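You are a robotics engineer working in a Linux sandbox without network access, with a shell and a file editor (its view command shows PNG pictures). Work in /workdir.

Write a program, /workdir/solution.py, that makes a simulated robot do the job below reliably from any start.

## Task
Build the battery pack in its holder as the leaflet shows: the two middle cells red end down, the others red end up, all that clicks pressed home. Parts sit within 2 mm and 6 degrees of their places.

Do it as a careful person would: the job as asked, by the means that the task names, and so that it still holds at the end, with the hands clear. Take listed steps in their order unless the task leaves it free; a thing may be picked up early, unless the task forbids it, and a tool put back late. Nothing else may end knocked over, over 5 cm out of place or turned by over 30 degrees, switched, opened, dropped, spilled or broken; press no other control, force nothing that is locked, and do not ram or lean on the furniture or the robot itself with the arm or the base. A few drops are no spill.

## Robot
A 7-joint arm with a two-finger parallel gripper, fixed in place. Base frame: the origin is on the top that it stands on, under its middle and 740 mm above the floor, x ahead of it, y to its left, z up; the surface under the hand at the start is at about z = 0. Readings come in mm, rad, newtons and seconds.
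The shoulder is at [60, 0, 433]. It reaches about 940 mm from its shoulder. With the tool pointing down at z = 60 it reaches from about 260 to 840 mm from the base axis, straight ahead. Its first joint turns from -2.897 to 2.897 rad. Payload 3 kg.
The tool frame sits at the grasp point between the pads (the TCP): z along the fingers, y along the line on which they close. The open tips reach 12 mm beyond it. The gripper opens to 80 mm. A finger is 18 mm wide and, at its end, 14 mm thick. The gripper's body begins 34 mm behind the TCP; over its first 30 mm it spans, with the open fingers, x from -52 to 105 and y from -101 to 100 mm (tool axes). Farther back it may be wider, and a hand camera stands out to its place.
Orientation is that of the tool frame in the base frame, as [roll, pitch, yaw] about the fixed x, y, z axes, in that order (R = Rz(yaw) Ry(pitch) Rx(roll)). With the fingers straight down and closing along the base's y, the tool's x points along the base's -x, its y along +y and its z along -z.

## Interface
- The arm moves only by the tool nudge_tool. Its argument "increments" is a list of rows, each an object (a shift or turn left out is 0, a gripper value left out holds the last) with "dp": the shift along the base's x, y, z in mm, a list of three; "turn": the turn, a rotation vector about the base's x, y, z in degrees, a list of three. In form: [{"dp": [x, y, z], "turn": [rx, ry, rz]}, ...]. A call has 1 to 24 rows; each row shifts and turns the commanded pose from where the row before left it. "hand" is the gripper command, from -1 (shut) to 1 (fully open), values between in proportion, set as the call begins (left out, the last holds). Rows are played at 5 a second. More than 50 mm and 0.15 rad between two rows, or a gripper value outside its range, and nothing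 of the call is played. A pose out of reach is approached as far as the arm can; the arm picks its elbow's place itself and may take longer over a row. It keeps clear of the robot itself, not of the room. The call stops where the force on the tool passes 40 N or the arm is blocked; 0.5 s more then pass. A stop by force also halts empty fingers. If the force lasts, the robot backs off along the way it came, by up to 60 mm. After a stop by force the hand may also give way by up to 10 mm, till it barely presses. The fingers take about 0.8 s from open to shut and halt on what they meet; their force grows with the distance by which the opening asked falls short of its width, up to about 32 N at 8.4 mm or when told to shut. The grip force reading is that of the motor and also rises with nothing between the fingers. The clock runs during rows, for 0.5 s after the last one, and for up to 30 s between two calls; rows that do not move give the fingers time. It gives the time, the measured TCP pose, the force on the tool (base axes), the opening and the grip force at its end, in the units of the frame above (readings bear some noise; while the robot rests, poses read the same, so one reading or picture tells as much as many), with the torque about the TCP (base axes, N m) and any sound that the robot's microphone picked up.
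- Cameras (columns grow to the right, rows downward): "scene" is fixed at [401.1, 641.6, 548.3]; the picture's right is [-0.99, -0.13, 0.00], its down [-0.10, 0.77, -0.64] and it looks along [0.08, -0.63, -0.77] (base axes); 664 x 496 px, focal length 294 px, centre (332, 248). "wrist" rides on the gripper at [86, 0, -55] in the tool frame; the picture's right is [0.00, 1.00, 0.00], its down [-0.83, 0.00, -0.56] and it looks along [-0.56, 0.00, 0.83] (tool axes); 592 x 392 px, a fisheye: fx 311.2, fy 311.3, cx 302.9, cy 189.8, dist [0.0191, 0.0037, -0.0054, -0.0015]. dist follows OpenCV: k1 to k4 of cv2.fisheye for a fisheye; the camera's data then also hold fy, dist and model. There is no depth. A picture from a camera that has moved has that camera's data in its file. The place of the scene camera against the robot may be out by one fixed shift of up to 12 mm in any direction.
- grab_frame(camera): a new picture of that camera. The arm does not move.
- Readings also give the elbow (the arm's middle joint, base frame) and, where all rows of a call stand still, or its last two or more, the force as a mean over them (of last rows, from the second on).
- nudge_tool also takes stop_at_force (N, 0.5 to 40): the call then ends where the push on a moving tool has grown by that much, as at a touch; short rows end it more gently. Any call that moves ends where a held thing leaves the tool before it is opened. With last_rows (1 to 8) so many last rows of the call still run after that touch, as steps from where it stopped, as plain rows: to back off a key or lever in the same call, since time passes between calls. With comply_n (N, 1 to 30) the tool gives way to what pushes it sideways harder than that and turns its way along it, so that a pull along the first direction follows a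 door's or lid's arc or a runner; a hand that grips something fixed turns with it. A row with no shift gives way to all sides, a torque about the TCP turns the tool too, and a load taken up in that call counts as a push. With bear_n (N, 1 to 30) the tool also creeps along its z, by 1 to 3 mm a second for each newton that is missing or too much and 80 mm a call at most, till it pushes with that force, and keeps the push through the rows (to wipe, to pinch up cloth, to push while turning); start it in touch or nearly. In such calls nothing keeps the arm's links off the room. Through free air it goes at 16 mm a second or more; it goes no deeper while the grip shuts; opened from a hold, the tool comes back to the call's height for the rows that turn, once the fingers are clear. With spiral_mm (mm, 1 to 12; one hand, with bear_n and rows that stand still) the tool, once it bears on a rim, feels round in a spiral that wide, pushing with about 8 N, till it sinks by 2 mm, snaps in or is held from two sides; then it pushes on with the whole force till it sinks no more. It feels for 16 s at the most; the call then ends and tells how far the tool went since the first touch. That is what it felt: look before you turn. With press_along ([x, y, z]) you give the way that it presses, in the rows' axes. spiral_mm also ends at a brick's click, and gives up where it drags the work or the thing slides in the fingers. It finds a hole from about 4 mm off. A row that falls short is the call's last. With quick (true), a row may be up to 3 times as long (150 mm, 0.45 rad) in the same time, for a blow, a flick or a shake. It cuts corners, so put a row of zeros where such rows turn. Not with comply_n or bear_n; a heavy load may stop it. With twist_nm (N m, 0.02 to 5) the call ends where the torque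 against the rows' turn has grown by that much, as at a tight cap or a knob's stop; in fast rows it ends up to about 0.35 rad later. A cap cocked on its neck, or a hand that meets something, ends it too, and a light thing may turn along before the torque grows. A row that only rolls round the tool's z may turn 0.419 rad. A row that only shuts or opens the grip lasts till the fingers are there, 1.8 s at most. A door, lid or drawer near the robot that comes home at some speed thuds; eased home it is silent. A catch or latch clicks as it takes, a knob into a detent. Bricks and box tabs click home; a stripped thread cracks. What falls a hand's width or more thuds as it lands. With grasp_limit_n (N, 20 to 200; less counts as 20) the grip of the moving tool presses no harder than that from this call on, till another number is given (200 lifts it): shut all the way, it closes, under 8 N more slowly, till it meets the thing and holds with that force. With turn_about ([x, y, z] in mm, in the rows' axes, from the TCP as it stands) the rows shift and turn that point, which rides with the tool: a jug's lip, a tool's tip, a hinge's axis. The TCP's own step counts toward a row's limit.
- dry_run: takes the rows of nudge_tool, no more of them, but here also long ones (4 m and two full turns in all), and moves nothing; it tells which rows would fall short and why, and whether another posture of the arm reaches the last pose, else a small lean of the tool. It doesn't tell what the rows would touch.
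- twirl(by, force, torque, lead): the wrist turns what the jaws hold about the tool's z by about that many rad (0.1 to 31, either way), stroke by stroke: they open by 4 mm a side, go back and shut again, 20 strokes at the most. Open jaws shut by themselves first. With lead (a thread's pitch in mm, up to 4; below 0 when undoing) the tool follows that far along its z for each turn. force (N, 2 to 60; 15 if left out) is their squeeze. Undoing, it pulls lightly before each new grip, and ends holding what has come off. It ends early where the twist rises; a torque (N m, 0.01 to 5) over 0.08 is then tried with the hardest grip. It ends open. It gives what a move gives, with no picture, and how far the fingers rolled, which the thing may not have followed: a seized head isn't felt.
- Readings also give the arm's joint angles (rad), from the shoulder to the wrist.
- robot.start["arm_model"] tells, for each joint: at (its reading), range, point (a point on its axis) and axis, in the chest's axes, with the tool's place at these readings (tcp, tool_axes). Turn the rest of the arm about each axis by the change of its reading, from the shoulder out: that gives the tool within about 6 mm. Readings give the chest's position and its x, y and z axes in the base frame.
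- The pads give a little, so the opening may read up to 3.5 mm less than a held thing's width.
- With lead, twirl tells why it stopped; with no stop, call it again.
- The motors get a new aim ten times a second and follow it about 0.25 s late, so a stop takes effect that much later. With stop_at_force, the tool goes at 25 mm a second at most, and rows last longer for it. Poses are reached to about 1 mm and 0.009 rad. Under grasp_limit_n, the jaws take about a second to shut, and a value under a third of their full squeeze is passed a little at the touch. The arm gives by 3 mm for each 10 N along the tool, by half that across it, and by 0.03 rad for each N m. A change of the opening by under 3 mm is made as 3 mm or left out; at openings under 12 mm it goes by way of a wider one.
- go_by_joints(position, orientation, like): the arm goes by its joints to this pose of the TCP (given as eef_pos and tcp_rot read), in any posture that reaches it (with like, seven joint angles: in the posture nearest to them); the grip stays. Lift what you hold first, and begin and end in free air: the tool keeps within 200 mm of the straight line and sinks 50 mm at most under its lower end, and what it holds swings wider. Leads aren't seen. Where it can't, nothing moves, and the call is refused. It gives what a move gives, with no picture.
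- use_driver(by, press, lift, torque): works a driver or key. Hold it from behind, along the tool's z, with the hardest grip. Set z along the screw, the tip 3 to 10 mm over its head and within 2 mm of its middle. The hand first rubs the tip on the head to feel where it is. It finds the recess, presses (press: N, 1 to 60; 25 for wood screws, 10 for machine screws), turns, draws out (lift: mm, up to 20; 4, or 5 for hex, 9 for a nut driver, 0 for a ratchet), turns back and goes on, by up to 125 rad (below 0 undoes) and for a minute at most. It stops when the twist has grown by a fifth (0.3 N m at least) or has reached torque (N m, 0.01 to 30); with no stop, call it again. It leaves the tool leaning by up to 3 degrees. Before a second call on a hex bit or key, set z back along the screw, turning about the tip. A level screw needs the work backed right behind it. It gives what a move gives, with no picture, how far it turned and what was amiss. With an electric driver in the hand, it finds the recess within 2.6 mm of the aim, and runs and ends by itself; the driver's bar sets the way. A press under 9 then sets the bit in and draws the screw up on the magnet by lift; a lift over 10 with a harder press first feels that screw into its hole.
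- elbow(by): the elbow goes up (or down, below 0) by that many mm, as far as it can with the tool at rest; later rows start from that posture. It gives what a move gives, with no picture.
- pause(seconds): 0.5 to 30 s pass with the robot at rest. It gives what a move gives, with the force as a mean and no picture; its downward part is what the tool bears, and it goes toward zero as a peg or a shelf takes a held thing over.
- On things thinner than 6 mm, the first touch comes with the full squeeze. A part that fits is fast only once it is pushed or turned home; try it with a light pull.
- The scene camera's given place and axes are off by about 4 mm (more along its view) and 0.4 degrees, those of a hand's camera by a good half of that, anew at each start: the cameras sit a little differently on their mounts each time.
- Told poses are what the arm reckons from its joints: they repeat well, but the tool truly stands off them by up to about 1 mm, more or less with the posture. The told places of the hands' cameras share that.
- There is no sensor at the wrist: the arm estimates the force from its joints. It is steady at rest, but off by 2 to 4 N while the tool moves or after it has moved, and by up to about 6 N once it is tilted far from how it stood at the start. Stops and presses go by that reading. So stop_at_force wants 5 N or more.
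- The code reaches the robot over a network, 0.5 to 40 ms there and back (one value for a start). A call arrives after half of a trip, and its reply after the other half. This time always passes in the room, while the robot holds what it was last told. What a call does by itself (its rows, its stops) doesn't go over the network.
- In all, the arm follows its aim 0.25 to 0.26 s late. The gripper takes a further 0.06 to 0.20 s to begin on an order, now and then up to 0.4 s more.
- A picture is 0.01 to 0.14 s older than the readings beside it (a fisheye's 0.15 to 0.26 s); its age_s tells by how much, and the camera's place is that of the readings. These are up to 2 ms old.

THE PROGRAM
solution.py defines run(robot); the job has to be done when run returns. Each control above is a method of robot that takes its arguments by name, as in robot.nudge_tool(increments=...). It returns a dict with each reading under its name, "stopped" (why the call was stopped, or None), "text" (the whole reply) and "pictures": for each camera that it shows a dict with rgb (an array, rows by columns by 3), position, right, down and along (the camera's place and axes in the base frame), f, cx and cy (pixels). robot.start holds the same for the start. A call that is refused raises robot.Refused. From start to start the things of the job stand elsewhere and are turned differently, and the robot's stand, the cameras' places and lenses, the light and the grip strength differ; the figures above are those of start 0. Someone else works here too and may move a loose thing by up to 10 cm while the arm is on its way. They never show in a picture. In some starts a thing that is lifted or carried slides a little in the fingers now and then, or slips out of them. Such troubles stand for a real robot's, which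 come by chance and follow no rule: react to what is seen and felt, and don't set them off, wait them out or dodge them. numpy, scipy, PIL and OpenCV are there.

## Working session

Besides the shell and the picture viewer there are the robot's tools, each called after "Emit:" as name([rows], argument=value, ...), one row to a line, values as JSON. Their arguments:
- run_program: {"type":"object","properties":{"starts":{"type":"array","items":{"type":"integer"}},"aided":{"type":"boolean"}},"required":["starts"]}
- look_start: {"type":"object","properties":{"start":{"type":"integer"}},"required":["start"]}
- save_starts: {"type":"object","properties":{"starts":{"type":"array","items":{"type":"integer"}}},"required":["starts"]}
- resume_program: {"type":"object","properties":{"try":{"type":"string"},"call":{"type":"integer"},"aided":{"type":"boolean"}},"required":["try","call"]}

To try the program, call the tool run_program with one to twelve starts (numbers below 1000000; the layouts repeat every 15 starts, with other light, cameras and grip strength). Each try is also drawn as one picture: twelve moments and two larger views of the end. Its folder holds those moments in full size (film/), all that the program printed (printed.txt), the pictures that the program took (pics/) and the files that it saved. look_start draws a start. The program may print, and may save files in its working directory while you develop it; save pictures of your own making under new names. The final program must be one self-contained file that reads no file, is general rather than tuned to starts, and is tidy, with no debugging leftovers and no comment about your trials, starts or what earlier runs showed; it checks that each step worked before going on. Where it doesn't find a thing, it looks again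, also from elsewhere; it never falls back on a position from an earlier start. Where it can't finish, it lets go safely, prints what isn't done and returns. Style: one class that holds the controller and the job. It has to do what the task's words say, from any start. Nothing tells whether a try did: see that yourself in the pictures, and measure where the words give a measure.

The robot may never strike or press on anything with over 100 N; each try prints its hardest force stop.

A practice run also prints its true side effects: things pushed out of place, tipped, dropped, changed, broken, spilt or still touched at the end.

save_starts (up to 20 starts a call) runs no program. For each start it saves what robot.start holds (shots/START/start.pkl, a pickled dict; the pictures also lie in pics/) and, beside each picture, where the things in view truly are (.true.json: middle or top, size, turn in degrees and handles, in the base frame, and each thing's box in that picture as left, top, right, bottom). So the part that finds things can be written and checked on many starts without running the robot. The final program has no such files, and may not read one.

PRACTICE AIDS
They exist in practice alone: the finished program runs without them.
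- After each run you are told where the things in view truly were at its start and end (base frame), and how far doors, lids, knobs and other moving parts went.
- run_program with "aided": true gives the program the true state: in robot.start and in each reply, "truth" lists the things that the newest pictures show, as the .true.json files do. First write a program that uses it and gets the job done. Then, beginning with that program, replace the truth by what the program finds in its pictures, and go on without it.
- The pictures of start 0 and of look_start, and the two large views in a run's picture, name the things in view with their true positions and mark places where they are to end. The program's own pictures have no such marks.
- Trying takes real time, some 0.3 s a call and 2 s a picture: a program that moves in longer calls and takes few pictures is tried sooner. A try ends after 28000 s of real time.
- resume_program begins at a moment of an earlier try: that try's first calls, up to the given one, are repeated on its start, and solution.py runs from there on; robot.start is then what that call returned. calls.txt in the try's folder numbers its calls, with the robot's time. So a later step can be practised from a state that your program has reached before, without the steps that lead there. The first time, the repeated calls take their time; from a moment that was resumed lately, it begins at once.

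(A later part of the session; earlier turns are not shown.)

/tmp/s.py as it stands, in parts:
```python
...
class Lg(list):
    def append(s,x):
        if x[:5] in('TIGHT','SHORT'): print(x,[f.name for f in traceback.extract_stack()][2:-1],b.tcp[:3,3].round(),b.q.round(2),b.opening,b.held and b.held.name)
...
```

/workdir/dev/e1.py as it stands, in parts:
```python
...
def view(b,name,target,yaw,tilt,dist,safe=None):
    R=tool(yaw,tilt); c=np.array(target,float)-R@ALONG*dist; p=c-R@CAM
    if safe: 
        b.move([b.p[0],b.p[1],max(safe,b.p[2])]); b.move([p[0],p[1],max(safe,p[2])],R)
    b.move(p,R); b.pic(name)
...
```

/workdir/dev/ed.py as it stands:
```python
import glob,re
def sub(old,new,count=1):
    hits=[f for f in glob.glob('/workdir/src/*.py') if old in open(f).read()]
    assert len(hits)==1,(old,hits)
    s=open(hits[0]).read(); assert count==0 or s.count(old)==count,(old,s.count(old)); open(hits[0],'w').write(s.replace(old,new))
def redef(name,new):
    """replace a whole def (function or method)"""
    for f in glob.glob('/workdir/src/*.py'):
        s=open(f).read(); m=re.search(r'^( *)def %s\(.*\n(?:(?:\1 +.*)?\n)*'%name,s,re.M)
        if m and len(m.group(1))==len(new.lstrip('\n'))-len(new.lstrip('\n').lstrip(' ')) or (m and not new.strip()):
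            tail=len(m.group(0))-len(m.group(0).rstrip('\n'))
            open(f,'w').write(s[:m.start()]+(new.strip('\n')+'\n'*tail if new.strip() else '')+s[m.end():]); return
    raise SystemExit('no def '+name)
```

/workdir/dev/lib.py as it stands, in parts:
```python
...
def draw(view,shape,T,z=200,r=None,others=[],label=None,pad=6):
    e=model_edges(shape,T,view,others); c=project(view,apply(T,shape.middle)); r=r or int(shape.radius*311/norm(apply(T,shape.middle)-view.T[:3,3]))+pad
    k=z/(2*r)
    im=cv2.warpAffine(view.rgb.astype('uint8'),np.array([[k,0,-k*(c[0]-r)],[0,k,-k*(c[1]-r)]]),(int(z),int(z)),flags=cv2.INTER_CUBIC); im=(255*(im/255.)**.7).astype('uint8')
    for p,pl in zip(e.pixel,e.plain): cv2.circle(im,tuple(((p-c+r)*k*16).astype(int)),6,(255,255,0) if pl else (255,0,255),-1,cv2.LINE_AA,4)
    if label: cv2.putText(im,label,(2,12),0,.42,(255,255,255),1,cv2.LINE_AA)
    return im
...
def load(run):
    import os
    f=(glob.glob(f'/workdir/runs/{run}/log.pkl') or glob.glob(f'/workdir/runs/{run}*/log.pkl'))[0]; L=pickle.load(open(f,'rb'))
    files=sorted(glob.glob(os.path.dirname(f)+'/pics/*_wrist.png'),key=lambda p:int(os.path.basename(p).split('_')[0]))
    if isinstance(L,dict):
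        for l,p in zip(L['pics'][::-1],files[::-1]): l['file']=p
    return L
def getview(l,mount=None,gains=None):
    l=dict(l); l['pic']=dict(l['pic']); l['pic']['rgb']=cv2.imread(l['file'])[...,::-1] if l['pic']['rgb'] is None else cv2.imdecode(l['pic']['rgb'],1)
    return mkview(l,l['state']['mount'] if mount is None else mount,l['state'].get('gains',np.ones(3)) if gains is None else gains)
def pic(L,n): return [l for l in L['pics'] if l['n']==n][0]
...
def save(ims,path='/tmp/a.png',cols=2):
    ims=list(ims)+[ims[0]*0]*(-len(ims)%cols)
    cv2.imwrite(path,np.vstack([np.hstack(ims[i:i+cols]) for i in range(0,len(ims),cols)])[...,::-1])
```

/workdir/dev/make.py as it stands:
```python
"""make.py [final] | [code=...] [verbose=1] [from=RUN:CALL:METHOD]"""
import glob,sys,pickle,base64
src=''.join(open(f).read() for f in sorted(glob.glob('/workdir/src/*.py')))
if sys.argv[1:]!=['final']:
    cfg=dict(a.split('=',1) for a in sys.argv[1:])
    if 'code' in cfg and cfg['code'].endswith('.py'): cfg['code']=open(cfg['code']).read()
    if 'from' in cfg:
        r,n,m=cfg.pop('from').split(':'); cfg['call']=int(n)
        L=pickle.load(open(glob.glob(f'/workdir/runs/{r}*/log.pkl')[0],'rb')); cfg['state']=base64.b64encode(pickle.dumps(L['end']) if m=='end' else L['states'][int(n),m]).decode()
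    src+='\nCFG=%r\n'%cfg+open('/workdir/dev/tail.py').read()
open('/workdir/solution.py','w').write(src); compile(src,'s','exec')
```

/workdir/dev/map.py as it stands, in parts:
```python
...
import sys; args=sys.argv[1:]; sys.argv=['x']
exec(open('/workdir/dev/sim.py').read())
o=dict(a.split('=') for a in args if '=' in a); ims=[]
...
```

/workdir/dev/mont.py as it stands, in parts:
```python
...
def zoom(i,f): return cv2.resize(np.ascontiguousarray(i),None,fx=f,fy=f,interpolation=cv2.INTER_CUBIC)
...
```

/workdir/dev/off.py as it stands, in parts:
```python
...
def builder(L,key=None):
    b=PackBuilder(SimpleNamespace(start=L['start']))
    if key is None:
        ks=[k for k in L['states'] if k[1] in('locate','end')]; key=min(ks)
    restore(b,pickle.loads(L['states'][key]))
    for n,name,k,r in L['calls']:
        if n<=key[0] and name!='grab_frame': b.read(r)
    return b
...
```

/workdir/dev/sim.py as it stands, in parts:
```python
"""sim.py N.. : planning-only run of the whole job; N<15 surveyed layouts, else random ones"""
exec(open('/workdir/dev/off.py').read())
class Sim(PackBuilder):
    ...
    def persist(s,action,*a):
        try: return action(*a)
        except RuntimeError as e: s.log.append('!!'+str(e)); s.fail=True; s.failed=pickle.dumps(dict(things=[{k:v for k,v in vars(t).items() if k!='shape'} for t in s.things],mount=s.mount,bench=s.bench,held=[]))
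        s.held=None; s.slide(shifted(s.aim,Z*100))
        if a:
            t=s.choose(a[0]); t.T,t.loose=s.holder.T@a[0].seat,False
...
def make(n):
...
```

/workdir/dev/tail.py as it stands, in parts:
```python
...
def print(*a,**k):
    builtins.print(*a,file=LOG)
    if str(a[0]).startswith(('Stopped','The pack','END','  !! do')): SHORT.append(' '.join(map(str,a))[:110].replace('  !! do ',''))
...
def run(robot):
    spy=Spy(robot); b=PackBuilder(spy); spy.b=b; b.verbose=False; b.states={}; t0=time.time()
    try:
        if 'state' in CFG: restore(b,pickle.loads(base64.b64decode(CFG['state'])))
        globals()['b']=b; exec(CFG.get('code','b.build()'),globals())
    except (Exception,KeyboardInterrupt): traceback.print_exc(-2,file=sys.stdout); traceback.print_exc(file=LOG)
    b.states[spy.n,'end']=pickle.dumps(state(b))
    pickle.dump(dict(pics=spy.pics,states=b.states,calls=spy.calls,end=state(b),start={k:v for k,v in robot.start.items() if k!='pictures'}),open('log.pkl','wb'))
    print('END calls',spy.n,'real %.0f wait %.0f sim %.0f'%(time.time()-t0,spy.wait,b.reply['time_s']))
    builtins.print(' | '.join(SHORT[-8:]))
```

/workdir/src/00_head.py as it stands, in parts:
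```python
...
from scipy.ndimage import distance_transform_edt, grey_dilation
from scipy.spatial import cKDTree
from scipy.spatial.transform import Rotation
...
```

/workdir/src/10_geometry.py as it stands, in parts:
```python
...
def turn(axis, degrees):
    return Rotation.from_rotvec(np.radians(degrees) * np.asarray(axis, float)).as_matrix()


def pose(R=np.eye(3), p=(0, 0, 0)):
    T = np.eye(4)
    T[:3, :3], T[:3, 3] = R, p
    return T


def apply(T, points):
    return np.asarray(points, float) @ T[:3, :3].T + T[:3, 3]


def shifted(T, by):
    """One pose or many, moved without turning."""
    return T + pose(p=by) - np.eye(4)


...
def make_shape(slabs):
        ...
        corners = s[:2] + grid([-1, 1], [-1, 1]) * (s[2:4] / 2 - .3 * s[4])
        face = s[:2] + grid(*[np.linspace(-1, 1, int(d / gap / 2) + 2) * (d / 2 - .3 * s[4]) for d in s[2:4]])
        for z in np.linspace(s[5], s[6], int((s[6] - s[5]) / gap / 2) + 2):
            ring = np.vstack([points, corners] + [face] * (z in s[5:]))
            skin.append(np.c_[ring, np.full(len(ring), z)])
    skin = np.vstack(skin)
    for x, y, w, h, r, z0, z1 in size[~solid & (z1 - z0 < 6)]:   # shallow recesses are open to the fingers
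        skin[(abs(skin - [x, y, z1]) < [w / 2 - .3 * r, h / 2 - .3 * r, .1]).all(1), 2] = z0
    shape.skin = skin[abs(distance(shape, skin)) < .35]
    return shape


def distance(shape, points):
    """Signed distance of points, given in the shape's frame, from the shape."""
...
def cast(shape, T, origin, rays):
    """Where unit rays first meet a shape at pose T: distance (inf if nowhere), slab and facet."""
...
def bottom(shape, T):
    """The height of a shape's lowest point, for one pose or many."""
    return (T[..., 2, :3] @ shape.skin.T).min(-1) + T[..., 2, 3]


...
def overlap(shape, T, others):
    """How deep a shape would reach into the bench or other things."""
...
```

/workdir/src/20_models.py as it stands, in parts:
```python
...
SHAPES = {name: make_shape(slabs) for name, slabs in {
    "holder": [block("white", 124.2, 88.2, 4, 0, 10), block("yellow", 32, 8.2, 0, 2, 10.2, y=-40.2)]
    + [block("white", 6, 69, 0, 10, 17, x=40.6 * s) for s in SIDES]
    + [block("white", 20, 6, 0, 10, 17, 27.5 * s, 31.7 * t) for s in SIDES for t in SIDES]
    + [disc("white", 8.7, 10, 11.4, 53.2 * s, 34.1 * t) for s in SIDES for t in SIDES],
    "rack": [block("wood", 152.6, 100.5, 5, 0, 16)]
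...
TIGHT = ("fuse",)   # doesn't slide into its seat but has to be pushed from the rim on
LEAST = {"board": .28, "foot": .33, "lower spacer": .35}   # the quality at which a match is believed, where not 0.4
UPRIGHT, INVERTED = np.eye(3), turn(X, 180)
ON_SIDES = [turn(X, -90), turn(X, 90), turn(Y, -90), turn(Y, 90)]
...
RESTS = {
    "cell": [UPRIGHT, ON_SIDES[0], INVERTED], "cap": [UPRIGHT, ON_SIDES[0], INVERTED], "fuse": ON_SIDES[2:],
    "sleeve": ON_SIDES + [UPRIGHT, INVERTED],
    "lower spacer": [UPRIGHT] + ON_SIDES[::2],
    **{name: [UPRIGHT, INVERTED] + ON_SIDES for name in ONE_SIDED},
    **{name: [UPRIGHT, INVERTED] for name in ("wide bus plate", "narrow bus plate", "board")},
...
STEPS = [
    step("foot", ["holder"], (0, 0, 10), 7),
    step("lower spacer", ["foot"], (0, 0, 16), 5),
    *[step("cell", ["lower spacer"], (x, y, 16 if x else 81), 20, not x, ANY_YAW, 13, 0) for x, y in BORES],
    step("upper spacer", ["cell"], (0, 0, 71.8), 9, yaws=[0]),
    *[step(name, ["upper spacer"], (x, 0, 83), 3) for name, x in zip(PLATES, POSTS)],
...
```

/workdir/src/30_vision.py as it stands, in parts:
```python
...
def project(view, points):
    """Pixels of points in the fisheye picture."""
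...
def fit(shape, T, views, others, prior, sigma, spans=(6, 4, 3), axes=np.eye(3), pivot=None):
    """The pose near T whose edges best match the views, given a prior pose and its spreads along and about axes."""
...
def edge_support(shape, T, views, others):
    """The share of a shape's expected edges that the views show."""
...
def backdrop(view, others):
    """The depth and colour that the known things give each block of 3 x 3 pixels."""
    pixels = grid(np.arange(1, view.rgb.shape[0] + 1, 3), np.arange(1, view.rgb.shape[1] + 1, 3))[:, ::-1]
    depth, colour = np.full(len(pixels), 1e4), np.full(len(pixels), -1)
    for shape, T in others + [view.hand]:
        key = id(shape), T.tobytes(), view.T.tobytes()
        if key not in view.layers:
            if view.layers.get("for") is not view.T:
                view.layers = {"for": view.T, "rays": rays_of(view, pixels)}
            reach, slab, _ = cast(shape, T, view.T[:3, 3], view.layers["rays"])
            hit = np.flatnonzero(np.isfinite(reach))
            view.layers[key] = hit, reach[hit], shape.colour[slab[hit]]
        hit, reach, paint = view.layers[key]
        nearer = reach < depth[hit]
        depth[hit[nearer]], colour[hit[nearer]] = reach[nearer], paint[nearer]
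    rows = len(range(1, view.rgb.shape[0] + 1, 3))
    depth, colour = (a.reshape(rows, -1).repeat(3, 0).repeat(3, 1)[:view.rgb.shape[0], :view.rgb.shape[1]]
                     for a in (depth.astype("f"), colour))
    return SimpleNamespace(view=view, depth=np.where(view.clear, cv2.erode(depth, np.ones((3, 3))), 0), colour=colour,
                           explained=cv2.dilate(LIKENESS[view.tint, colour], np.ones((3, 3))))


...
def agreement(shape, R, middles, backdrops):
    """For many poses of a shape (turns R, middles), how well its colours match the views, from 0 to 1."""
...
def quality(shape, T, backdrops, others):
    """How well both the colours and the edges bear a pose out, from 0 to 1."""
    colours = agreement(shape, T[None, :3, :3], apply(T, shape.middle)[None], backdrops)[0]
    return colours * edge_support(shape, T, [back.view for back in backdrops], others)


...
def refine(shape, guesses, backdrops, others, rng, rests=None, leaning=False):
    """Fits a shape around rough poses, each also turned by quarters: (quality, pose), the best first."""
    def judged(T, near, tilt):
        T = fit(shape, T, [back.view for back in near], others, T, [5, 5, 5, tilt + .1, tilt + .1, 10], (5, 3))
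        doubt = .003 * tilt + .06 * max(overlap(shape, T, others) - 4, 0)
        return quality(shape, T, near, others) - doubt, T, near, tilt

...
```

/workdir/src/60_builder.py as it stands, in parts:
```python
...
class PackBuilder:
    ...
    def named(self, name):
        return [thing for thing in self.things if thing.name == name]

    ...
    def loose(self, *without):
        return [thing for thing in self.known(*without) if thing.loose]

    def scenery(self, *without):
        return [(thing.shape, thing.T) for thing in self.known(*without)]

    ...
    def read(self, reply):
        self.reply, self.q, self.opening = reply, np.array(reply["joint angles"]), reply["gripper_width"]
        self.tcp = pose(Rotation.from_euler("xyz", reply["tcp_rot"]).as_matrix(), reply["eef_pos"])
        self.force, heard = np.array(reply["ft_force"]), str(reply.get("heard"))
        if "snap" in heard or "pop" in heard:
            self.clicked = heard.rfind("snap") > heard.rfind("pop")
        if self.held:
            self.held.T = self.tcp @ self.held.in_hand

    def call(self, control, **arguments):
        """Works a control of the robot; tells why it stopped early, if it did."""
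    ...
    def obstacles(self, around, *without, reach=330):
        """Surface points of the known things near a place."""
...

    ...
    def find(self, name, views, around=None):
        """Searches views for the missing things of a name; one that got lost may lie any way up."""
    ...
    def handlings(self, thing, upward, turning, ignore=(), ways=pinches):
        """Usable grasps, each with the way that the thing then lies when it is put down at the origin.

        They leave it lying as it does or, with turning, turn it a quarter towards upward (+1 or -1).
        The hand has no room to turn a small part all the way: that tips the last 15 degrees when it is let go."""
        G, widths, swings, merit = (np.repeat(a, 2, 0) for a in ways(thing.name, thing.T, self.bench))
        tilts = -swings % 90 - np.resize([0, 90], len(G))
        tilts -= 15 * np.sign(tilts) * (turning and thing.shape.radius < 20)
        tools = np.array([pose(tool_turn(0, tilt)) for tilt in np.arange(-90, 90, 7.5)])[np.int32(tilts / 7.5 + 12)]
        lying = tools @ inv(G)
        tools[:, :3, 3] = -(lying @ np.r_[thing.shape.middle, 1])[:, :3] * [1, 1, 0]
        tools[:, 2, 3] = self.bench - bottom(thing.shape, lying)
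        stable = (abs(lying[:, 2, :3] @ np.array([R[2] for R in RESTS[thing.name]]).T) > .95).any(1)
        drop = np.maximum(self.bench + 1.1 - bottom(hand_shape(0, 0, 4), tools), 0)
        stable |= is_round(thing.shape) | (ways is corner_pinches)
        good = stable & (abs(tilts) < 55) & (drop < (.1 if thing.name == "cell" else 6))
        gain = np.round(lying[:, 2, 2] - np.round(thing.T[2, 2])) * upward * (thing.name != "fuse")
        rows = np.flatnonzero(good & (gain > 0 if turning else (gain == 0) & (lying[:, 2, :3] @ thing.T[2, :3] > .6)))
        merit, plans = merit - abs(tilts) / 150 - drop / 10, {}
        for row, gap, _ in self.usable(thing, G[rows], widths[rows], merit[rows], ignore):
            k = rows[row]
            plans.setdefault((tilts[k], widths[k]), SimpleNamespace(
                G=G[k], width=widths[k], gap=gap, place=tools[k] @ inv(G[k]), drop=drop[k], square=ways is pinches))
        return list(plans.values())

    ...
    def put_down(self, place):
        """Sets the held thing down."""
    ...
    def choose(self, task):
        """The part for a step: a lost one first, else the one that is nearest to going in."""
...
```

View /tmp/a.png

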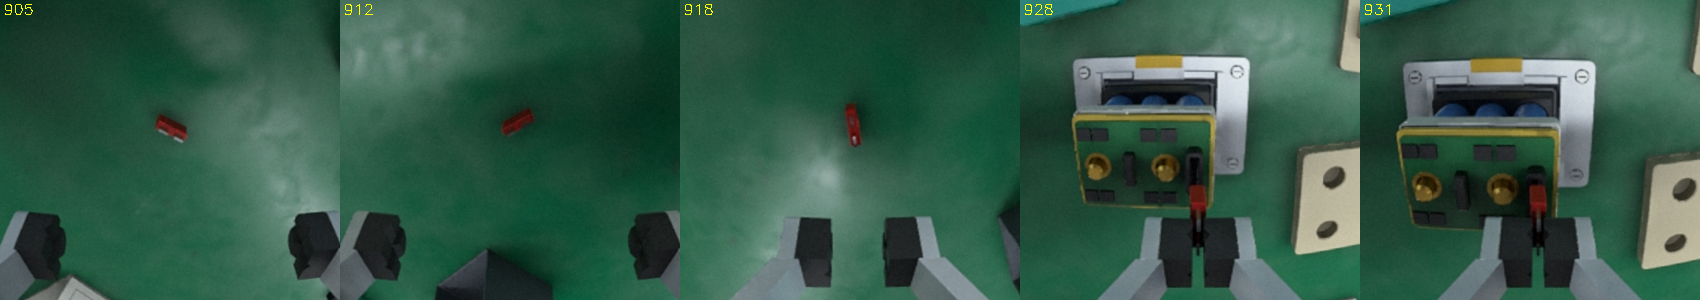

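```bash
cd /workdir && python - <<'E'
exec(open('dev/ed.py').read())
sub('from scipy.spatial import cKDTree','from scipy.spatial import ConvexHull, cKDTree')
sub('''    shape.skin = skin[abs(distance(shape, skin)) < .35]
''','''    shape.skin = skin[abs(distance(shape, skin)) < .35]
    shape.hull = shape.skin[ConvexHull(shape.skin).vertices]
''')
sub('(T[..., 2, :3] @ shape.skin.T).min(-1)','(T[..., 2, :3] @ shape.hull.T).min(-1)')
sub('''            reach, slab, _ = cast(shape, T, view.T[:3, 3], view.layers["rays"])
''','''            casts = [cast(shape, T, view.T[:3, 3], rays) for rays in np.array_split(view.layers["rays"], 8)]
            reach, slab, _ = map(np.concatenate, zip(*casts))
''')
sub('''"cap": [UPRIGHT, ON_SIDES[0], INVERTED], "fuse": ON_SIDES[2:],
''','''"cap": [UPRIGHT, ON_SIDES[0], INVERTED],
    "fuse": ON_SIDES[2:] + [INVERTED, ON_SIDES[0]],
''')
sub('''        gain = np.round(lying[:, 2, 2] - np.round(thing.T[2, 2])) * upward * (thing.name != "fuse")
''','''        gain = np.round(lying[:, 2, 2] - np.round(thing.T[2, 2])) * upward
        if thing.name == "fuse":   # it can't stand on its blades, and is best taken lying flat
            gain = np.round(abs(lying[:, 2, 0]) - np.round(abs(thing.T[2, 0]))) * upward
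''')
E
timeout 400 python dev/mem.py
cat > dev/t134.py <<'E'
exec(open('/workdir/dev/off.py').read())
L=load('039_start134')
ns=[l['n'] for l in L['pics'] if 793<l['n']<810]; print(ns)
b=builder(L,(793,'search')); t=b.named('fuse')[0]
V=[getview(pic(L,n)) for n in ns]
b.find('fuse',V[:2],t.last); print('found',t.T is not None and (apply(t.T,t.shape.middle),t.T[2,:3]))
for key in [k for k in L['states'] if k[1]=='locate' and k[0]>=793]:
    b=builder(L,key); t=b.named('fuse')[0]
    P=[l for l in L['pics'] if l['n']>key[0]][:2] if key[0]>793 else [pic(L,n) for n in ns[2:4]]
    if key[0]==793: b.find('fuse',V[:2],t.last)
    if key[0]==809 or t.T is None: continue
    t.sure=False; W=[getview(l) for l in P]; others=b.scenery(t)
    r=refine(t.shape,[t.T],[backdrop(v,others) for v in W],others,b.rng,RESTS['fuse'],True)
    o=[x for x in r if x[1][2,:3]@r[0][1][2,:3]<.7][:1]
    print(key,'best %.2f'%r[0][0],r[0][1][2,:3],apply(r[0][1],t.shape.middle),'next',[('%.2f'%x[0],x[1][2,:3]) for x in o])
E
timeout 170 python dev/t134.py
```

```text
base RSS MB 98
loaded RSS MB 103 hand skin 1979
plan_insertion cell        peak +   9 MB kept +  0  0.7s
plan_shift cell            peak +  74 MB kept +  8  9.5s
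plan_shift cell flip       peak +  74 MB kept +  7  3.5s
plan_shift foot            peak +   8 MB kept +  1  2.5s
plan_shift wide bus plate  peak +  23 MB kept +  2  5.9s
plan_shift board           peak +   5 MB kept +  0  3.4s
plan_shift sleeve          peak +  16 MB kept +  1  5.3s
plan_shift lid             peak +  14 MB kept +  1  3.6s
plan_shift cap             peak +   9 MB kept +  1  8.3s
views                      peak +  48 MB kept + 39  0.2s
find_leaflet               peak +  88 MB kept +  5  4.6s
backdrop                   peak +  15 MB kept +  4  0.2s
find holder                peak +  44 MB kept +  2  17.2s
views                      peak +  40 MB kept + 31  0.1s
find fuse                  peak +  80 MB kept +  7  18.2s
find cap                   peak +  53 MB kept +  0  5.7s
find cell                  peak +  79 MB kept +  0  11.8s
find board                 peak +  71 MB kept +  0  16.9s
max RSS MB 262
[797, 800, 804, 809]
found False
(845, 'locate') best 0.61 [-0. -0.  1.] [278.26 100.52   3.1 ] next [('0.44', array([ 0.,  0., -1.]))]
(886, 'locate') best 0.58 [-0. -0.  1.] [279.19 100.72   2.39] next [('0.53', array([ 0.,  0., -1.]))]
(952, 'locate') best 0.64 [ 0. -0.  1.] [280.48 100.8    3.1 ] next [('0.52', array([-0.,  0., -1.]))]
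(989, 'locate') best 0.63 [0. 0. 1.] [281.14 101.57   2.88] next [('0.47', array([-0.,  0., -1.]))]
(1026, 'locate') best 0.55 [ 0. -0.  1.] [280.7  101.69   4.13] next [('0.53', array([ 0.,  0., -1.]))]
(1068, 'locate') best 0.58 [ 0. -0.  1.] [280.44 101.42   2.95] next [('0.53', array([-0.,  0., -1.]))]
(1109, 'locate') best 0.61 [-0.  0.  1.] [280.4  101.88   2.45] next [('0.48', array([-0., -0., -1.]))]
(1144, 'locate') best 0.58 [ 0.  0. -1.] [279.38 101.07   9.96] next [('0.55', array([ 0., -0.,  1.]))]
(1206, 'locate') best 0.61 [ 0. -0.  1.] [278.9  101.92   2.96] next [('0.53', array([-0.,  0., -1.]))]
(1245, 'locate') best 0.64 [-0.  0.  1.] [280.52 103.11   2.95] next [('0.49', array([-0.,  0., -1.]))]
(1281, 'locate') best 0.62 [ 0. -0.  1.] [281.42 103.61   2.96] next [('0.53', array([ 0., -0., -1.]))]
```

```bash
cd /workdir && cat > dev/t134b.py <<'E'
exec(open('/workdir/dev/off.py').read())
L=load('039_start134'); sh=SHAPES['fuse']; ims=[]
b=builder(L,(886,'locate')); t=b.named('fuse')[0]; others=b.scenery(t)
for ns in ([797,800],[804,809],[l['n'] for l in L['pics'] if l['n']>886][:2],[l['n'] for l in L['pics'] if l['n']>952][:2]):
    W=[getview(pic(L,n)) for n in ns]; B=[backdrop(v,others) for v in W]
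    best=None
    for yaw in (105,115,125):
        T=pose(turn(Z,yaw)@INVERTED,(279,101,18.6)); T=fit(sh,T,W,others,T,[3,3,.5,.1,.1,10],(6,4,2)); q=quality(sh,T,B,others)
        if best is None or q>best[0]: best=q,T
    q,T=best
    print(ns,'q %.2f colour %.2f edges %.2f'%(q,agreement(sh,T[None,:3,:3],apply(T,sh.middle)[None],B)[0],edge_support(sh,T,W,others)),apply(T,sh.middle))
    for v in W: ims+=[draw(v,sh,pose(p=(0,0,0))@T,z=220,pad=8), draw(v,SHAPES['cap'],pose(p=apply(T,sh.middle)-[0,0,5.3]),z=220,pad=8)*0+zoom((255*(cv2.getRectSubPix(v.rgb,(44,44),tuple(map(float,project(v,apply(T,sh.middle)))))/255).clip(0,1)**.7).astype('uint8'),5)]
save(ims,cols=4)
E
timeout 170 python dev/t134b.py
```

```text
[797, 800] q 0.39 colour 0.50 edges 0.79 [278.24  99.71   9.48]
[804, 809] q 0.41 colour 0.52 edges 0.78 [277.92 100.46   9.58]
[891, 897] q 0.53 colour 0.65 edges 0.81 [279.14 100.68   9.27]
[956, 962] q 0.52 colour 0.61 edges 0.85 [280.44 100.8    9.54]
```

View /tmp/a.png

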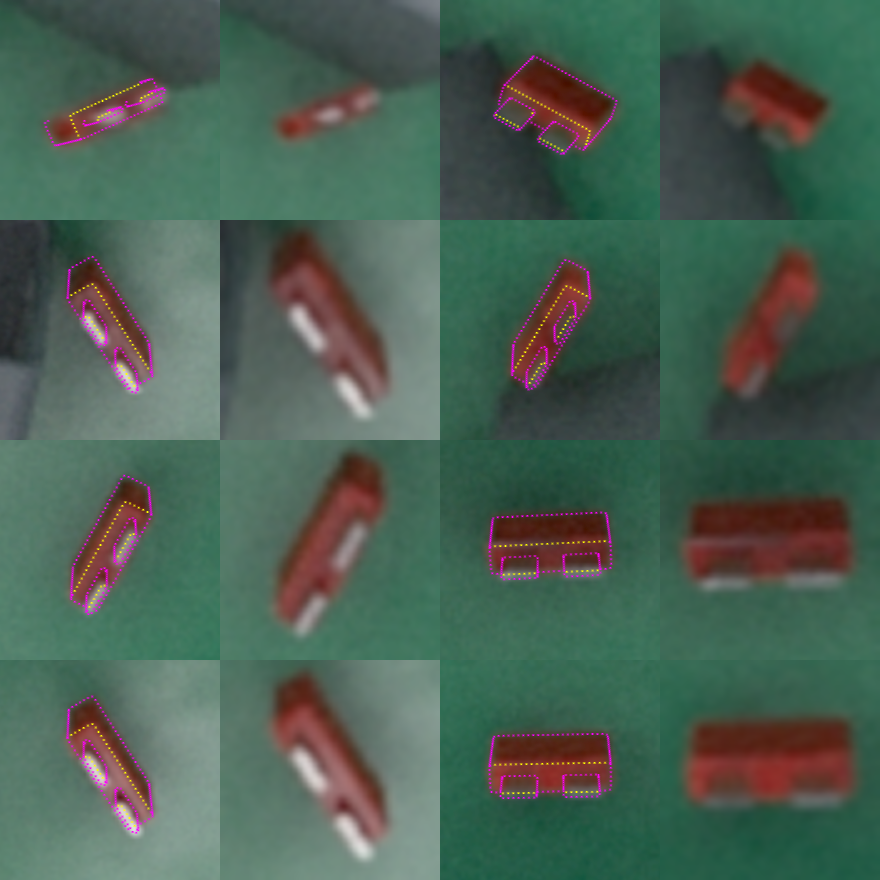

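```bash
cd /workdir && cat > dev/bottoms.py <<'E'
exec(open('/workdir/dev/off.py').read())
import collections; B=collections.defaultdict(list)
for f in glob.glob('runs/03[369]_*/log.pkl'):
    L=pickle.load(open(f,'rb')); k=min(k for k in L['states'] if k[1] in('locate','end')); S=pickle.loads(L['states'][k])
    for t in S['things']:
        if t['T'] is not None and t['loose']: B[t['name']].append(bottom(SHAPES[t['name']],t['T'])+SHAPES[t['name']].radius**2/400)
for n,v in B.items(): print(n.ljust(18),len(v),np.sort(v)[:5].round(1),np.median(v).round(1))
E
timeout 200 python dev/bottoms.py
python - <<'E'
exec(open('dev/ed.py').read())
sub('''        doubt = .003 * tilt + .06 * max(overlap(shape, T, others) - 4, 0)
''','''        sunk = -bottom(shape, T) - shape.radius ** 2 / 400
        doubt = .003 * tilt + .06 * max(overlap(shape, T, others) - 4, 0) + .15 * max(sunk - 2.5, 0)
''')
sub('''LEAST = {"board": .28, "foot": .33, "lower spacer": .35}   # the quality at which a match is believed, where not 0.4''',
'''# The quality at which a match is believed, where not 0.4.
LEAST = {"board": .28, "foot": .33, "fuse": .34, "lower spacer": .35}''')
E
timeout 250 python dev/t134.py
```

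```text
insulating plate   35 [19.8 20.3 20.3 20.3 20.3] 21.2
lid                35 [2.7 4.3 4.8 4.8 4.9] 6.2
cell               210 [2.5 2.6 2.7 2.9 2.9] 4.3
sleeve             35 [7.5 7.6 7.6 7.7 8. ] 9.2
upper spacer       35 [3.3 4.2 4.3 4.4 4.7] 5.5
foot               32 [3.6 4.2 4.5 4.8 4.8] 5.8
lower spacer       35 [3.4 3.5 3.7 3.8 3.9] 4.8
wide bus plate     35 [1.7 2.1 2.2 2.4 2.5] 3.3
narrow bus plate   35 [-0.3  0.8  0.9  1.2  1.3] 2.5
indicator          35 [-0.1  0.4  0.4  0.8  1. ] 1.5
fuse               35 [0.9 1.  1.1 1.4 1.5] 2.2
board              35 [2.4 3.2 3.3 3.3 3.6] 4.3
cap                33 [-2.6 -2.1 -1.1 -0.8 -0.8] 0.2
[797, 800, 804, 809]
found (array([278.24,  99.68,   9.42]), array([-0.,  0., -1.]))
(793, 'locate') best 0.41 [-0.04 -0.01 -1.  ] [277.97 100.35  10.16] next [('0.38', array([ 0.37, -0.8 ,  0.46]))]
(845, 'locate') best 0.44 [ 0.  0. -1.] [278.23 100.63   8.87] next [('0.40', array([0., 0., 1.]))]
(886, 'locate') best 0.53 [ 0.  0. -1.] [279.14 100.7    9.15] next [('0.32', array([-0.,  0.,  1.]))]
(952, 'locate') best 0.52 [-0.  0. -1.] [280.45 100.8    9.54] next [('0.35', array([-0.75,  0.01,  0.66]))]
(989, 'locate') best 0.47 [-0.  0. -1.] [281.16 101.57   9.38] next [('0.36', array([0., 0., 1.]))]
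(1026, 'locate') best 0.53 [ 0.  0. -1.] [280.81 101.61   9.93] next [('0.39', array([-0.,  0.,  1.]))]
(1068, 'locate') best 0.53 [-0.  0. -1.] [280.37 101.42   9.4 ] next [('0.31', array([-0.72, -0.  ,  0.7 ]))]
(1109, 'locate') best 0.48 [-0. -0. -1.] [280.39 101.75   8.91] next [('0.41', array([-0., -0.,  1.]))]
(1144, 'locate') best 0.58 [ 0.  0. -1.] [279.38 101.07   9.96] next [('0.41', array([ 0.04, -0.96, -0.28]))]
(1206, 'locate') best 0.53 [-0.  0. -1.] [278.87 101.92   9.43] next [('0.33', array([0.71, 0.01, 0.71]))]
(1245, 'locate') best 0.49 [-0.  0. -1.] [280.49 103.1    9.51] next [('0.21', array([ 0.27, -0.92, -0.28]))]
(1281, 'locate') best 0.53 [ 0. -0. -1.] [281.3  103.64   9.52] next [('0.33', array([-0.76, -0.02,  0.65]))]
```

```bash
cd /workdir && python - <<'E'
exec(open('dev/ed.py').read())
sub('''            if self.held:
                self.put_down(self.held.origin)
        except''','''            if self.held:
                self.held.sure = False
                self.put_down(self.held.origin)
        except''')
E
python dev/make.py from=039_start134:793:do "code=steps(b,13,15)" cap=400
```

```text
(no output)
```

Emit:
resume_program(try="039_start134", call=793, aided=true)

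```text
start 134: the program ran to its end; ended at 1356 s after 193 calls; force stops 0; side effects: none; picture: runs/040_start134/film.png
truly, at the start (base frame, mm): pack foot middle [257.0, 150.0, 6.0], turned 177.0 degrees; lower cell spacer middle [373.0, 181.0, 10.0], turned -134.0 degrees; lithium cell middle [867.0, 135.0, 33.0], turned -170.0 degrees; lithium cell middle [827.0, 26.0, 33.0], turned -145.0 degrees; lithium cell middle [734.0, 153.0, 37.0], turned 151.0 degrees; lithium cell middle [772.0, 9.0, 33.0], turned 162.0 degrees; lithium cell middle [613.0, 126.0, 33.0], turned 125.0 degrees; lithium cell middle [681.0, 28.0, 33.0], turned -82.0 degrees; upper cell spacer middle [391.0, 314.0, 7.0], turned -78.0 degrees; wide bus plate middle [457.0, 208.0, 8.0], turned 81.0 degrees; narrow bus plate middle [490.0, 72.0, 8.0], turned -24.0 degrees; insulating plate middle [839.0, 257.0, 18.0], turned 175.0 degrees; protection board middle [595.0, 59.0, 5.0], turned 164.0 degrees; red fuse middle [584.0, 294.0, 3.0], turned 168.0 degrees; charge indicator middle [700.0, 370.0, 7.0], turned 158.0 degrees; pack sleeve middle [284.0, 47.0, 28.0], turned -108.0 degrees
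truly, at the end (base frame, mm): pack foot middle [550.0, 196.0, 15.0], turned -180.0 degrees; lower cell spacer middle [550.0, 196.0, 26.0], turned -180.0 degrees; lithium cell middle [528.0, 208.0, 48.0], turned -147.0 degrees; lithium cell middle [572.0, 209.0, 48.0], turned -147.0 degrees; lithium cell middle [572.0, 184.0, 48.0], turned -147.0 degrees; lithium cell middle [550.0, 208.0, 48.0], turned 78.0 degrees; upper cell spacer middle [550.0, 196.0, 79.0], turned -180.0 degrees; wide bus plate middle [561.0, 197.0, 91.0], turned 0.0 degrees; narrow bus plate middle [529.0, 196.0, 91.0], turned 0.0 degrees; insulating plate middle [550.0, 196.0, 87.0], turned -179.0 degrees; protection board middle [550.0, 196.0, 94.0], turned -179.0 degrees; red fuse middle [574.0, 196.0, 102.0], turned -180.0 degrees; charge indicator middle [544.0, 196.0, 98.0], turned -179.0 degrees; pack sleeve middle [327.0, 258.0, 28.0], turned -146.0 degrees; pack lid middle [487.0, 298.0, 16.0], turned 8.0 degrees; dust cap middle [530.0, 128.0, 6.0], turned 153.0 degrees
END calls 986 real 304 wait 263 sim 1356
```

```bash
cd /workdir && cut -c1-200 runs/040_start134/log.txt
```

```text
=== do 13 fuse call 793 t 1090
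  search@793 fuse c=[278.4 101.   10.4] up=[ 0. -1. -0.] yaw -66.1 
  locate@793 fuse c=[278.1 100.3   9.7] up=[-0. -0. -1.] yaw -63.9 [8s]
  plan_shift@811 w 5 gap 6 tcp(part) [-0.  -2.9  1.2] tilt 15 cam +15 -> [471.  52.  19.] up [ 0. -0. -1.] 
  locate@811 sleeve c=[283.7  46.9  28.5] up=[ 0. -1. -0.] yaw 72.0 [13s]
  plan_shift@829 w 74 gap 6 tcp(part) [ -0.  -22.4  27.2] tilt 22 cam -22 -> [347. 230.  29.] up [-0. -1. -0.] 
  pick@829 w 74.0 off [ 0.  -0.1 -0.3] [-0.1 -0.   0.1] 
    check_hold@844 sup 0.71 [ 0.  -0.1 -0.2] [-0.5  0.1 -0.3] true 
  locate@848 fuse c=[278.2 100.4   9.7] up=[ 0.  0. -1.] yaw 115.4 
  plan_insertion@860 w 19 gap 6 tcp(part) [-14.3   0.   17. ] tilt 30 cam -30 -> [575. 196.  93.] up [-0. -0.  1.] 
  plan_insertion@860 w 19 gap 6 tcp(part) [-14.3   0.   17. ] tilt 30 cam -30 -> [575. 196.  93.] up [-0. -0.  1.] 
  plan_insertion@860 w 19 gap 6 tcp(part) [-14.3   0.   17. ] tilt 30 cam -30 -> [575. 196.  93.] up [-0. -0.  1.] 
  plan_shift@860 w 19 gap 6 tcp(part) [-4.5  0.  -0.8] tilt 45 cam +45 -> [368. 121.  12.] up [-1.  0. -0.] 
  pick@860 w 17.7 off [-0.6  0.   0.3] [0.  0.1 0. ] 
    check_hold@881 sup 0.77 [-0.5  0.1 -0.4] [0.  0.1 0. ] true [ 0.8 -1.5  0.6]
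  locate@885 fuse c=[373.5 116.4   3.5] up=[-1. -0. -0.] yaw 145.9 truth d=[0.5 0.4 0.5] yaw -39.0 tilt 90 
  plan_insertion@895 w 19 gap 6 tcp(part) [-13.7   0.   16.6] tilt 30 cam -30 -> [575. 196.  93.] up [-0. -0.  1.] 
  pick@895 w 17.7 off [-1.3 -0.  -0.9] [-0.  -0.2 -0.2] 
    check_hold@913 sup 0.87 [0.1 0.2 0.1] [ 0.1 -0.  -0.1] true [-1.2 -0.7  0.8]
    line_up@913 base [ 0.2 -1.2 -0. ]
    check_hold@916 sup 0.85 [-0.   0.1 -0. ] [ 0.1  0.  -0.1] true [-0.2 -0.8  1. ]
    line_up@916 base [ 0.2 -1.   0.1]
      925 nudge_tool {} [588.1 197.  110.9] F [ 1.5  0.7 11.5] w 17.7  heard: snap
    push@925 [-1.3  0.2  0.2] F [ 1.5  0.7 11.5] clicked True
    sink@926 True [-1.5  0.2  0.4] F [0.7 0.6 5.5]
    inspect@935 [-0.  -1.4  0.6] [ 0.8 -1.7 -1.8]  d=[0.  0.5 1. ] yaw 180.0 tilt 0
=== do 14 indicator call 935 t 1291
  locate@935 indicator c=[700.5 371.3   8. ] up=[0. 0. 1.] yaw 157.7 truth d=[0.5 1.3 1. ] yaw 158.0 tilt 0 
  plan_insertion@942 w 23 gap 6 tcp(part) [ 0.  -0.  17.4] tilt 0 cam +0 -> [545. 196.  92.] up [-0. -0.  1.] 
  pick@942 w 22.5 off [-0.1 -0.1  0.4] [-0.2 -0.1 -0.1] 
    check_hold@957 sup 0.90 [-0.3  0.2 -0.2] [ 0.2  0.5 -0.2] true [ 1.2 -1.2  1.1]
    line_up@957 base [-0.9 -1.3  0.2]
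    check_hold@960 sup 0.91 [-0.1  0.  -0.1] [-0.1  0.1  0. ] true [ 0.9 -1.2  1. ]
    line_up@960 base [-1.2 -1.4  0.2]
    sink@962 True [-0.8 -0.5  1.4] F [-0.6 -1.4  2.4]
    inspect@970 [-1.  -1.   1.7] [ 0.2 -0.4 -1. ]  d=[-0.1  1.1  1.4] yaw -180.0 tilt 0
      984 nudge_tool {} [546.6 197.6 117.8] F [-2.   0.2 24. ] w 0.0  heard: snap
    push@984 [-0.7 -0.6 -0.2] F [-2.   0.2 24. ] clicked True
END calls 986 real 304 wait 263 sim 1356
```

```bash
cd /workdir && cat dev/sim.py && cat dev/par.sh
```

```text
"""sim.py N.. : planning-only run of the whole job; N<15 surveyed layouts, else random ones"""
exec(open('/workdir/dev/off.py').read())
class Sim(PackBuilder):
    log=[]; n=0
    def note(s,*a): pass
    def call(s,control,**k):
        s.n+=1; q=s.q; T=s.cmd; op=s.opening
        if control=='go_by_joints':
            path=np.linspace(q,k['like'],20); q=np.array(k['like']); T=forward(s.arm,q[None])[0][0]; P=forward(s.arm,path)[0]
            r=s.room(P,10.).min()
            if r<4 and s.held is None or not s.arm_clear(path,-10).all(): s.log.append('TIGHT(%.0f,%d)'%(r,s.arm_clear(path).all()))
        elif control=='nudge_tool':
            for row in k['increments']:
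                T=nudged(T,np.r_[row['dp'],np.radians(row.get('turn',[0,0,0]))],T[:3,3])
            (q,),ok=inverse(s.arm,T[None],q)
            if not ok[0]: s.log.append('SHORT%s%s'%(T[:3,3].round(),q.round(2) if VERB else ''))
            if 'hand' in k: op=max((k['hand']+1)*40,s.want); s.want=0
        s.cmd=T; s.read({'joint angles':q,'gripper_width':op,'tcp_rot':Rotation.from_matrix(T[:3,:3]).as_euler('xyz'),'eef_pos':T[:3,3],'stopped':None,'ft_force':[0,0,0],'gripper_force':5})
    def look(s): return SimpleNamespace(T=s.tcp@pose(np.c_[Y,np.cross(SIGHT,Y),SIGHT],CAMERA))
    def locate(s,t):
        c=apply(t.T,t.shape.middle); s.views=s.look_twice(c) if LOOK else []
        if any(norm(v.T[:3,3]-c)>240 for v in s.views): s.log.append('FAR(%s)'%t.name)
    def inspect(s,t): pass
    def survey(s,*a): pass
    def check_hold(s,v): return 0
    def line_up(s,task,seat): return seat@inv(s.held.in_hand)
    def sink(s,task,goal): s.slide(shifted(goal,Z*task.early)); return True
    def press(s,*a): PackBuilder.press(s,*a); return 0
    def grip(s,o,**k):
        if s.plan and o<s.plan.width-2.5: s.want=s.plan.width; s.plan=None
        return PackBuilder.grip(s,o,**k)
    def pick(s,t,p):
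        s.plan=p; PackBuilder.pick(s,t,p); s.lifts+=1
        if VERB: print('  pick',t.name,t.origin[:3,3].round(),ptext(SimpleNamespace(T=t.origin),p),'->',p.place[:3,3].round(),p.place[2,:3].round())
    def put_down(s,place):
        t=s.held; PackBuilder.put_down(s,place); t.T=shifted(place,-Z*bottom(t.shape,place)) if place is not t.origin else place; s.log.append(t.name.replace(' ','_')[:3]+'%+.0f'%(apply(inv(s.holder.T),apply(place,t.shape.middle))[1]/10))
    def persist(s,action,*a):
        try: return action(*a)
        except RuntimeError as e: s.log.append('!!'+str(e)); s.fail=True; s.failed=pickle.dumps(dict(things=[{k:v for k,v in vars(t).items() if k!='shape'} for t in s.things],mount=s.mount,bench=s.bench,held=[]))
        s.held=None; s.slide(shifted(s.aim,Z*100))
        if a:
            t=s.choose(a[0]); t.T,t.loose=s.holder.T@a[0].seat,False
fit=lambda shape,T,*a,**k:T
quality=lambda *a:1; backdrop=lambda *a:None
LOOK='look' in sys.argv; VERB='v' in sys.argv
def scatter(b,rng):
    H=b.holder.T; placed=[t for t in b.things if t.name in('plinth','holder','leaflet','bin')]
    def put(t,R,z=0,on=None):
        for _ in range(3000):
            p=apply(H,[rng.uniform(-410,410),rng.uniform(-190,200),0])*[1,1,0] if on is None else on.T[:3,3]*[1,1,0]+rng.uniform(-1,1,3)*(on.shape.high-on.shape.low)*[.4,.4,0]
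            Q=turn(Z,rng.uniform(0,360) if t.name not in('rack','tray') else rng.uniform(-25,25)+180*rng.integers(2))
            Q=(H[:3,:3]@Q if t.name in('rack','tray') else Q)@R; T=pose(Q,p-Q@t.shape.middle); T=shifted(T,-Z*bottom(t.shape,T)); pts=apply(T,t.shape.skin)
            if not 190<norm(p)<(900 if t.name not in('rack','tray') else 830) or (pts[:,0]<160).any() and (abs(pts[:,1]-42)<180).any(): continue
            if on is not None:
                for z in range(0,90):
                    if overlap(t.shape,shifted(T,Z*z),[(on.shape,on.T)])<.3: break
                T=shifted(T,Z*z); pts=pts+Z*z
            if all(u is on or cKDTree(apply(u.T,u.shape.skin)[:,:2]).query(pts[:,:2])[0].min()>(14 if u.name!='plinth' else 2) and distance(u.shape,apply(inv(u.T),pts)).min()>1 for u in placed):
                t.T=T; placed.append(t); return
        raise SystemExit('no place '+t.name)
    rack,tray=b.named('rack')[0],b.named('tray')[0]; put(rack,np.eye(3)); put(tray,np.eye(3))
    b.named('insulating plate')[0].T=tray.T@pose(p=(-59.5,0,16)); holes=rng.permutation(6)
    for i,t in enumerate(b.named('cell')):
        if rng.random()<.25: t.T=rack.T@pose(p=((holes[i]%3-1)*48,26*(-1)**(holes[i]//3),4))
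        else: put(t,np.eye(3))
    for name in ('sleeve','lid','foot','upper spacer','lower spacer','wide bus plate','narrow bus plate','indicator','cap','board','fuse'):
        on=None
        if name=='fuse' and rng.random()<.4: on=b.named(rng.choice(['holder','holder','foot','tray','rack']))[0]
        put(b.named(name)[0],RESTS[name][0],on=on)
def make(n):
    s=n if n<15 else [0,1,2,5,13,6][n%6]
    a=layout(s); b=Sim(a.robot); b.robot.Refused=KeyError; b.things,b.holder,b.leaflet,b.bench=a.things,a.holder,a.leaflet,a.bench
    b.read(a.reply); b.aim=b.cmd=b.tcp; b.log=[]; b.want=0; b.plan=None; b.lifts=0; b.fail=False
    if n>=15: scatter(b,np.random.default_rng(n))
    for t in b.loose():
        f=level(t.shape,t.T)
        if angle(f,t.T)<3.5: t.T=shifted(f,Z*(b.bench-bottom(t.shape,f))) if bottom(t.shape,f)<3.2 else f
    for t in b.things:
        if t.T is None: t.T=shifted(b.named('fuse')[0].T@pose(p=b.named('fuse')[0].shape.middle),0*Z); t.T=pose(p=t.T[:3,3]*[1,1,0])
    return b
if __name__=='__main__' and sys.argv[0].endswith('sim.py'):
  for n in [int(a) for a in sys.argv[1:] if a.isdigit()]:

    t0=time.time(); b=make(n); b.persist(b.uncover)
    for task in STEPS: b.persist(b.do,task)
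    if b.fail: open('/tmp/fail%d.pkl'%n,'wb').write(b.failed)
    print(n,'lifts',b.lifts,'%.0fs'%(time.time()-t0),' '.join(b.log),flush=True)
#!/bin/bash
# par.sh script "args1" "args2"
export OMP_NUM_THREADS=1 OPENBLAS_NUM_THREADS=1
timeout ${T:-500} python $1 $2 > /tmp/o1 2>&1 & timeout ${T:-500} python $1 $3 > /tmp/o2 2>&1; wait; cat /tmp/o1 /tmp/o2 | cut -c1-${W:-330}
```

```bash
cd /workdir && cat > dev/rests.py <<'E'
"""rests.py LAYOUT NAME.. : planning only, each part from each of its rests"""
import sys; A=sys.argv[1:]; sys.argv=['x']
exec(open('/workdir/dev/sim.py').read())
rng=np.random.default_rng(int(A[0]))
for name in [a.replace('_',' ') for a in A[1:]]:
    k=[s.name for s in STEPS].index(name)
    for R in RESTS[name][1:]:
        b=make(int(A[0]))
        for s in STEPS[:k]:
            t=b.choose(s); t.T,t.loose=b.holder.T@s.seat,False
        t=b.named(name)[0]
        for u in b.loose(t):
            if norm((u.T-b.holder.T)[:2,3])<90: u.T=pose(p=(-500,0,0))
        while True:
            p=apply(b.holder.T,[rng.uniform(-250,250),rng.uniform(-150,150),0])*[1,1,0]; Q=turn(Z,rng.uniform(0,360))@R
            T=pose(Q,p-Q@t.shape.middle); T=shifted(T,Z*(b.bench-bottom(t.shape,T)))
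            if 330<norm(p)<760 and norm(b.obstacles(p,t)[:,:2]-p[:2],axis=1).min()>t.shape.radius+10: break
        t.T=T; t0=time.time(); b.persist(b.do,STEPS[k])
        print(name,R[2].round(2),p.round()[:2],'lifts',b.lifts,'%.0fs'%(time.time()-t0),' '.join(b.log),flush=True)
E
T=560 bash dev/par.sh dev/rests.py "1 fuse indicator cap foot" "5 fuse lid upper_spacer lower_spacer"
```

```text
fuse [-1.  0.  0.] [724.  -1.] lifts 2 5s fus-8
fuse [ 0.  0. -1.] [476. -55.] lifts 3 7s fus-11 fus-10
fuse [ 0. -1.  0.] [389.  50.] lifts 3 20s fus+16 fus+18
indicator [ 0.  0. -1.] [730. 123.] lifts 4 17s ind-10 ind+16 ind-6
indicator [ 0. -1.  0.] [507. -60.] lifts 2 8s ind-8
indicator [0. 1. 0.] [546. -17.] lifts 3 15s ind+16 ind-10
indicator [1. 0. 0.] [643. -38.] lifts 3 9s ind+16 ind-5
indicator [-1.  0.  0.] [345. -71.] lifts 2 8s ind-8
cap [ 0. -1.  0.] [680. 168.] lifts 2 12s cap+14
cap [ 0.  0. -1.] [386. -93.] lifts 4 19s cap+14 cap+14 cap+14
foot [ 0.  0. -1.] [665. -76.] lifts 3 4s foo-11 foo-11
foot [ 0. -1.  0.] [673. -58.] lifts 3 12s foo-11 foo-14
foot [0. 1. 0.] [702. -90.] lifts 3 5s foo+18 foo-13
foot [1. 0. 0.] [662. -76.] lifts 2 2s foo-11
foot [-1.  0.  0.] [627. -75.] lifts 2 2s foo-11
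fuse [-1.  0.  0.] [ 353. -210.] lifts 2 3s fus+14
fuse [ 0.  0. -1.] [ 655. -188.] lifts 3 6s fus+10 fus+14
fuse [ 0. -1.  0.] [ 317. -108.] lifts 2 5s fus+8
lid [ 0.  0. -1.] [ 449. -376.] lifts 3 9s lid-3 lid-2
lid [ 0. -1.  0.] [ 427. -108.] lifts 2 5s lid-3
lid [0. 1. 0.] [ 384. -267.] lifts 3 8s lid+8 lid+8
lid [1. 0. 0.] [ 307. -191.] lifts 2 4s lid+8
lid [-1.  0.  0.] [559. -73.] lifts 3 11s lid-2 lid-2
upper spacer [ 0.  0. -1.] [ 667. -181.] lifts 3 6s upp+11 upp+13
upper spacer [ 0. -1.  0.] [ 388. -298.] lifts 2 4s upp+11
upper spacer [0. 1. 0.] [ 343. -262.] lifts 3 7s upp+10 upp+13
upper spacer [1. 0. 0.] [ 366. -229.] lifts 2 4s upp+11
upper spacer [-1.  0.  0.] [ 647. -172.] lifts 2 3s upp+11
lower spacer [ 0. -1.  0.] [ 335. -139.] lifts 3 6s low+3 low+5
lower spacer [1. 0. 0.] [ 382. -179.] lifts 2 3s low+6
```

```bash
cd /workdir && sed -i "s/print('END calls',spy.n,/print('END MB',__import__('resource').getrusage(0).ru_maxrss\/\/1024,'calls',spy.n,/" dev/tail.py && python dev/make.py
```

```text
(no output)
```

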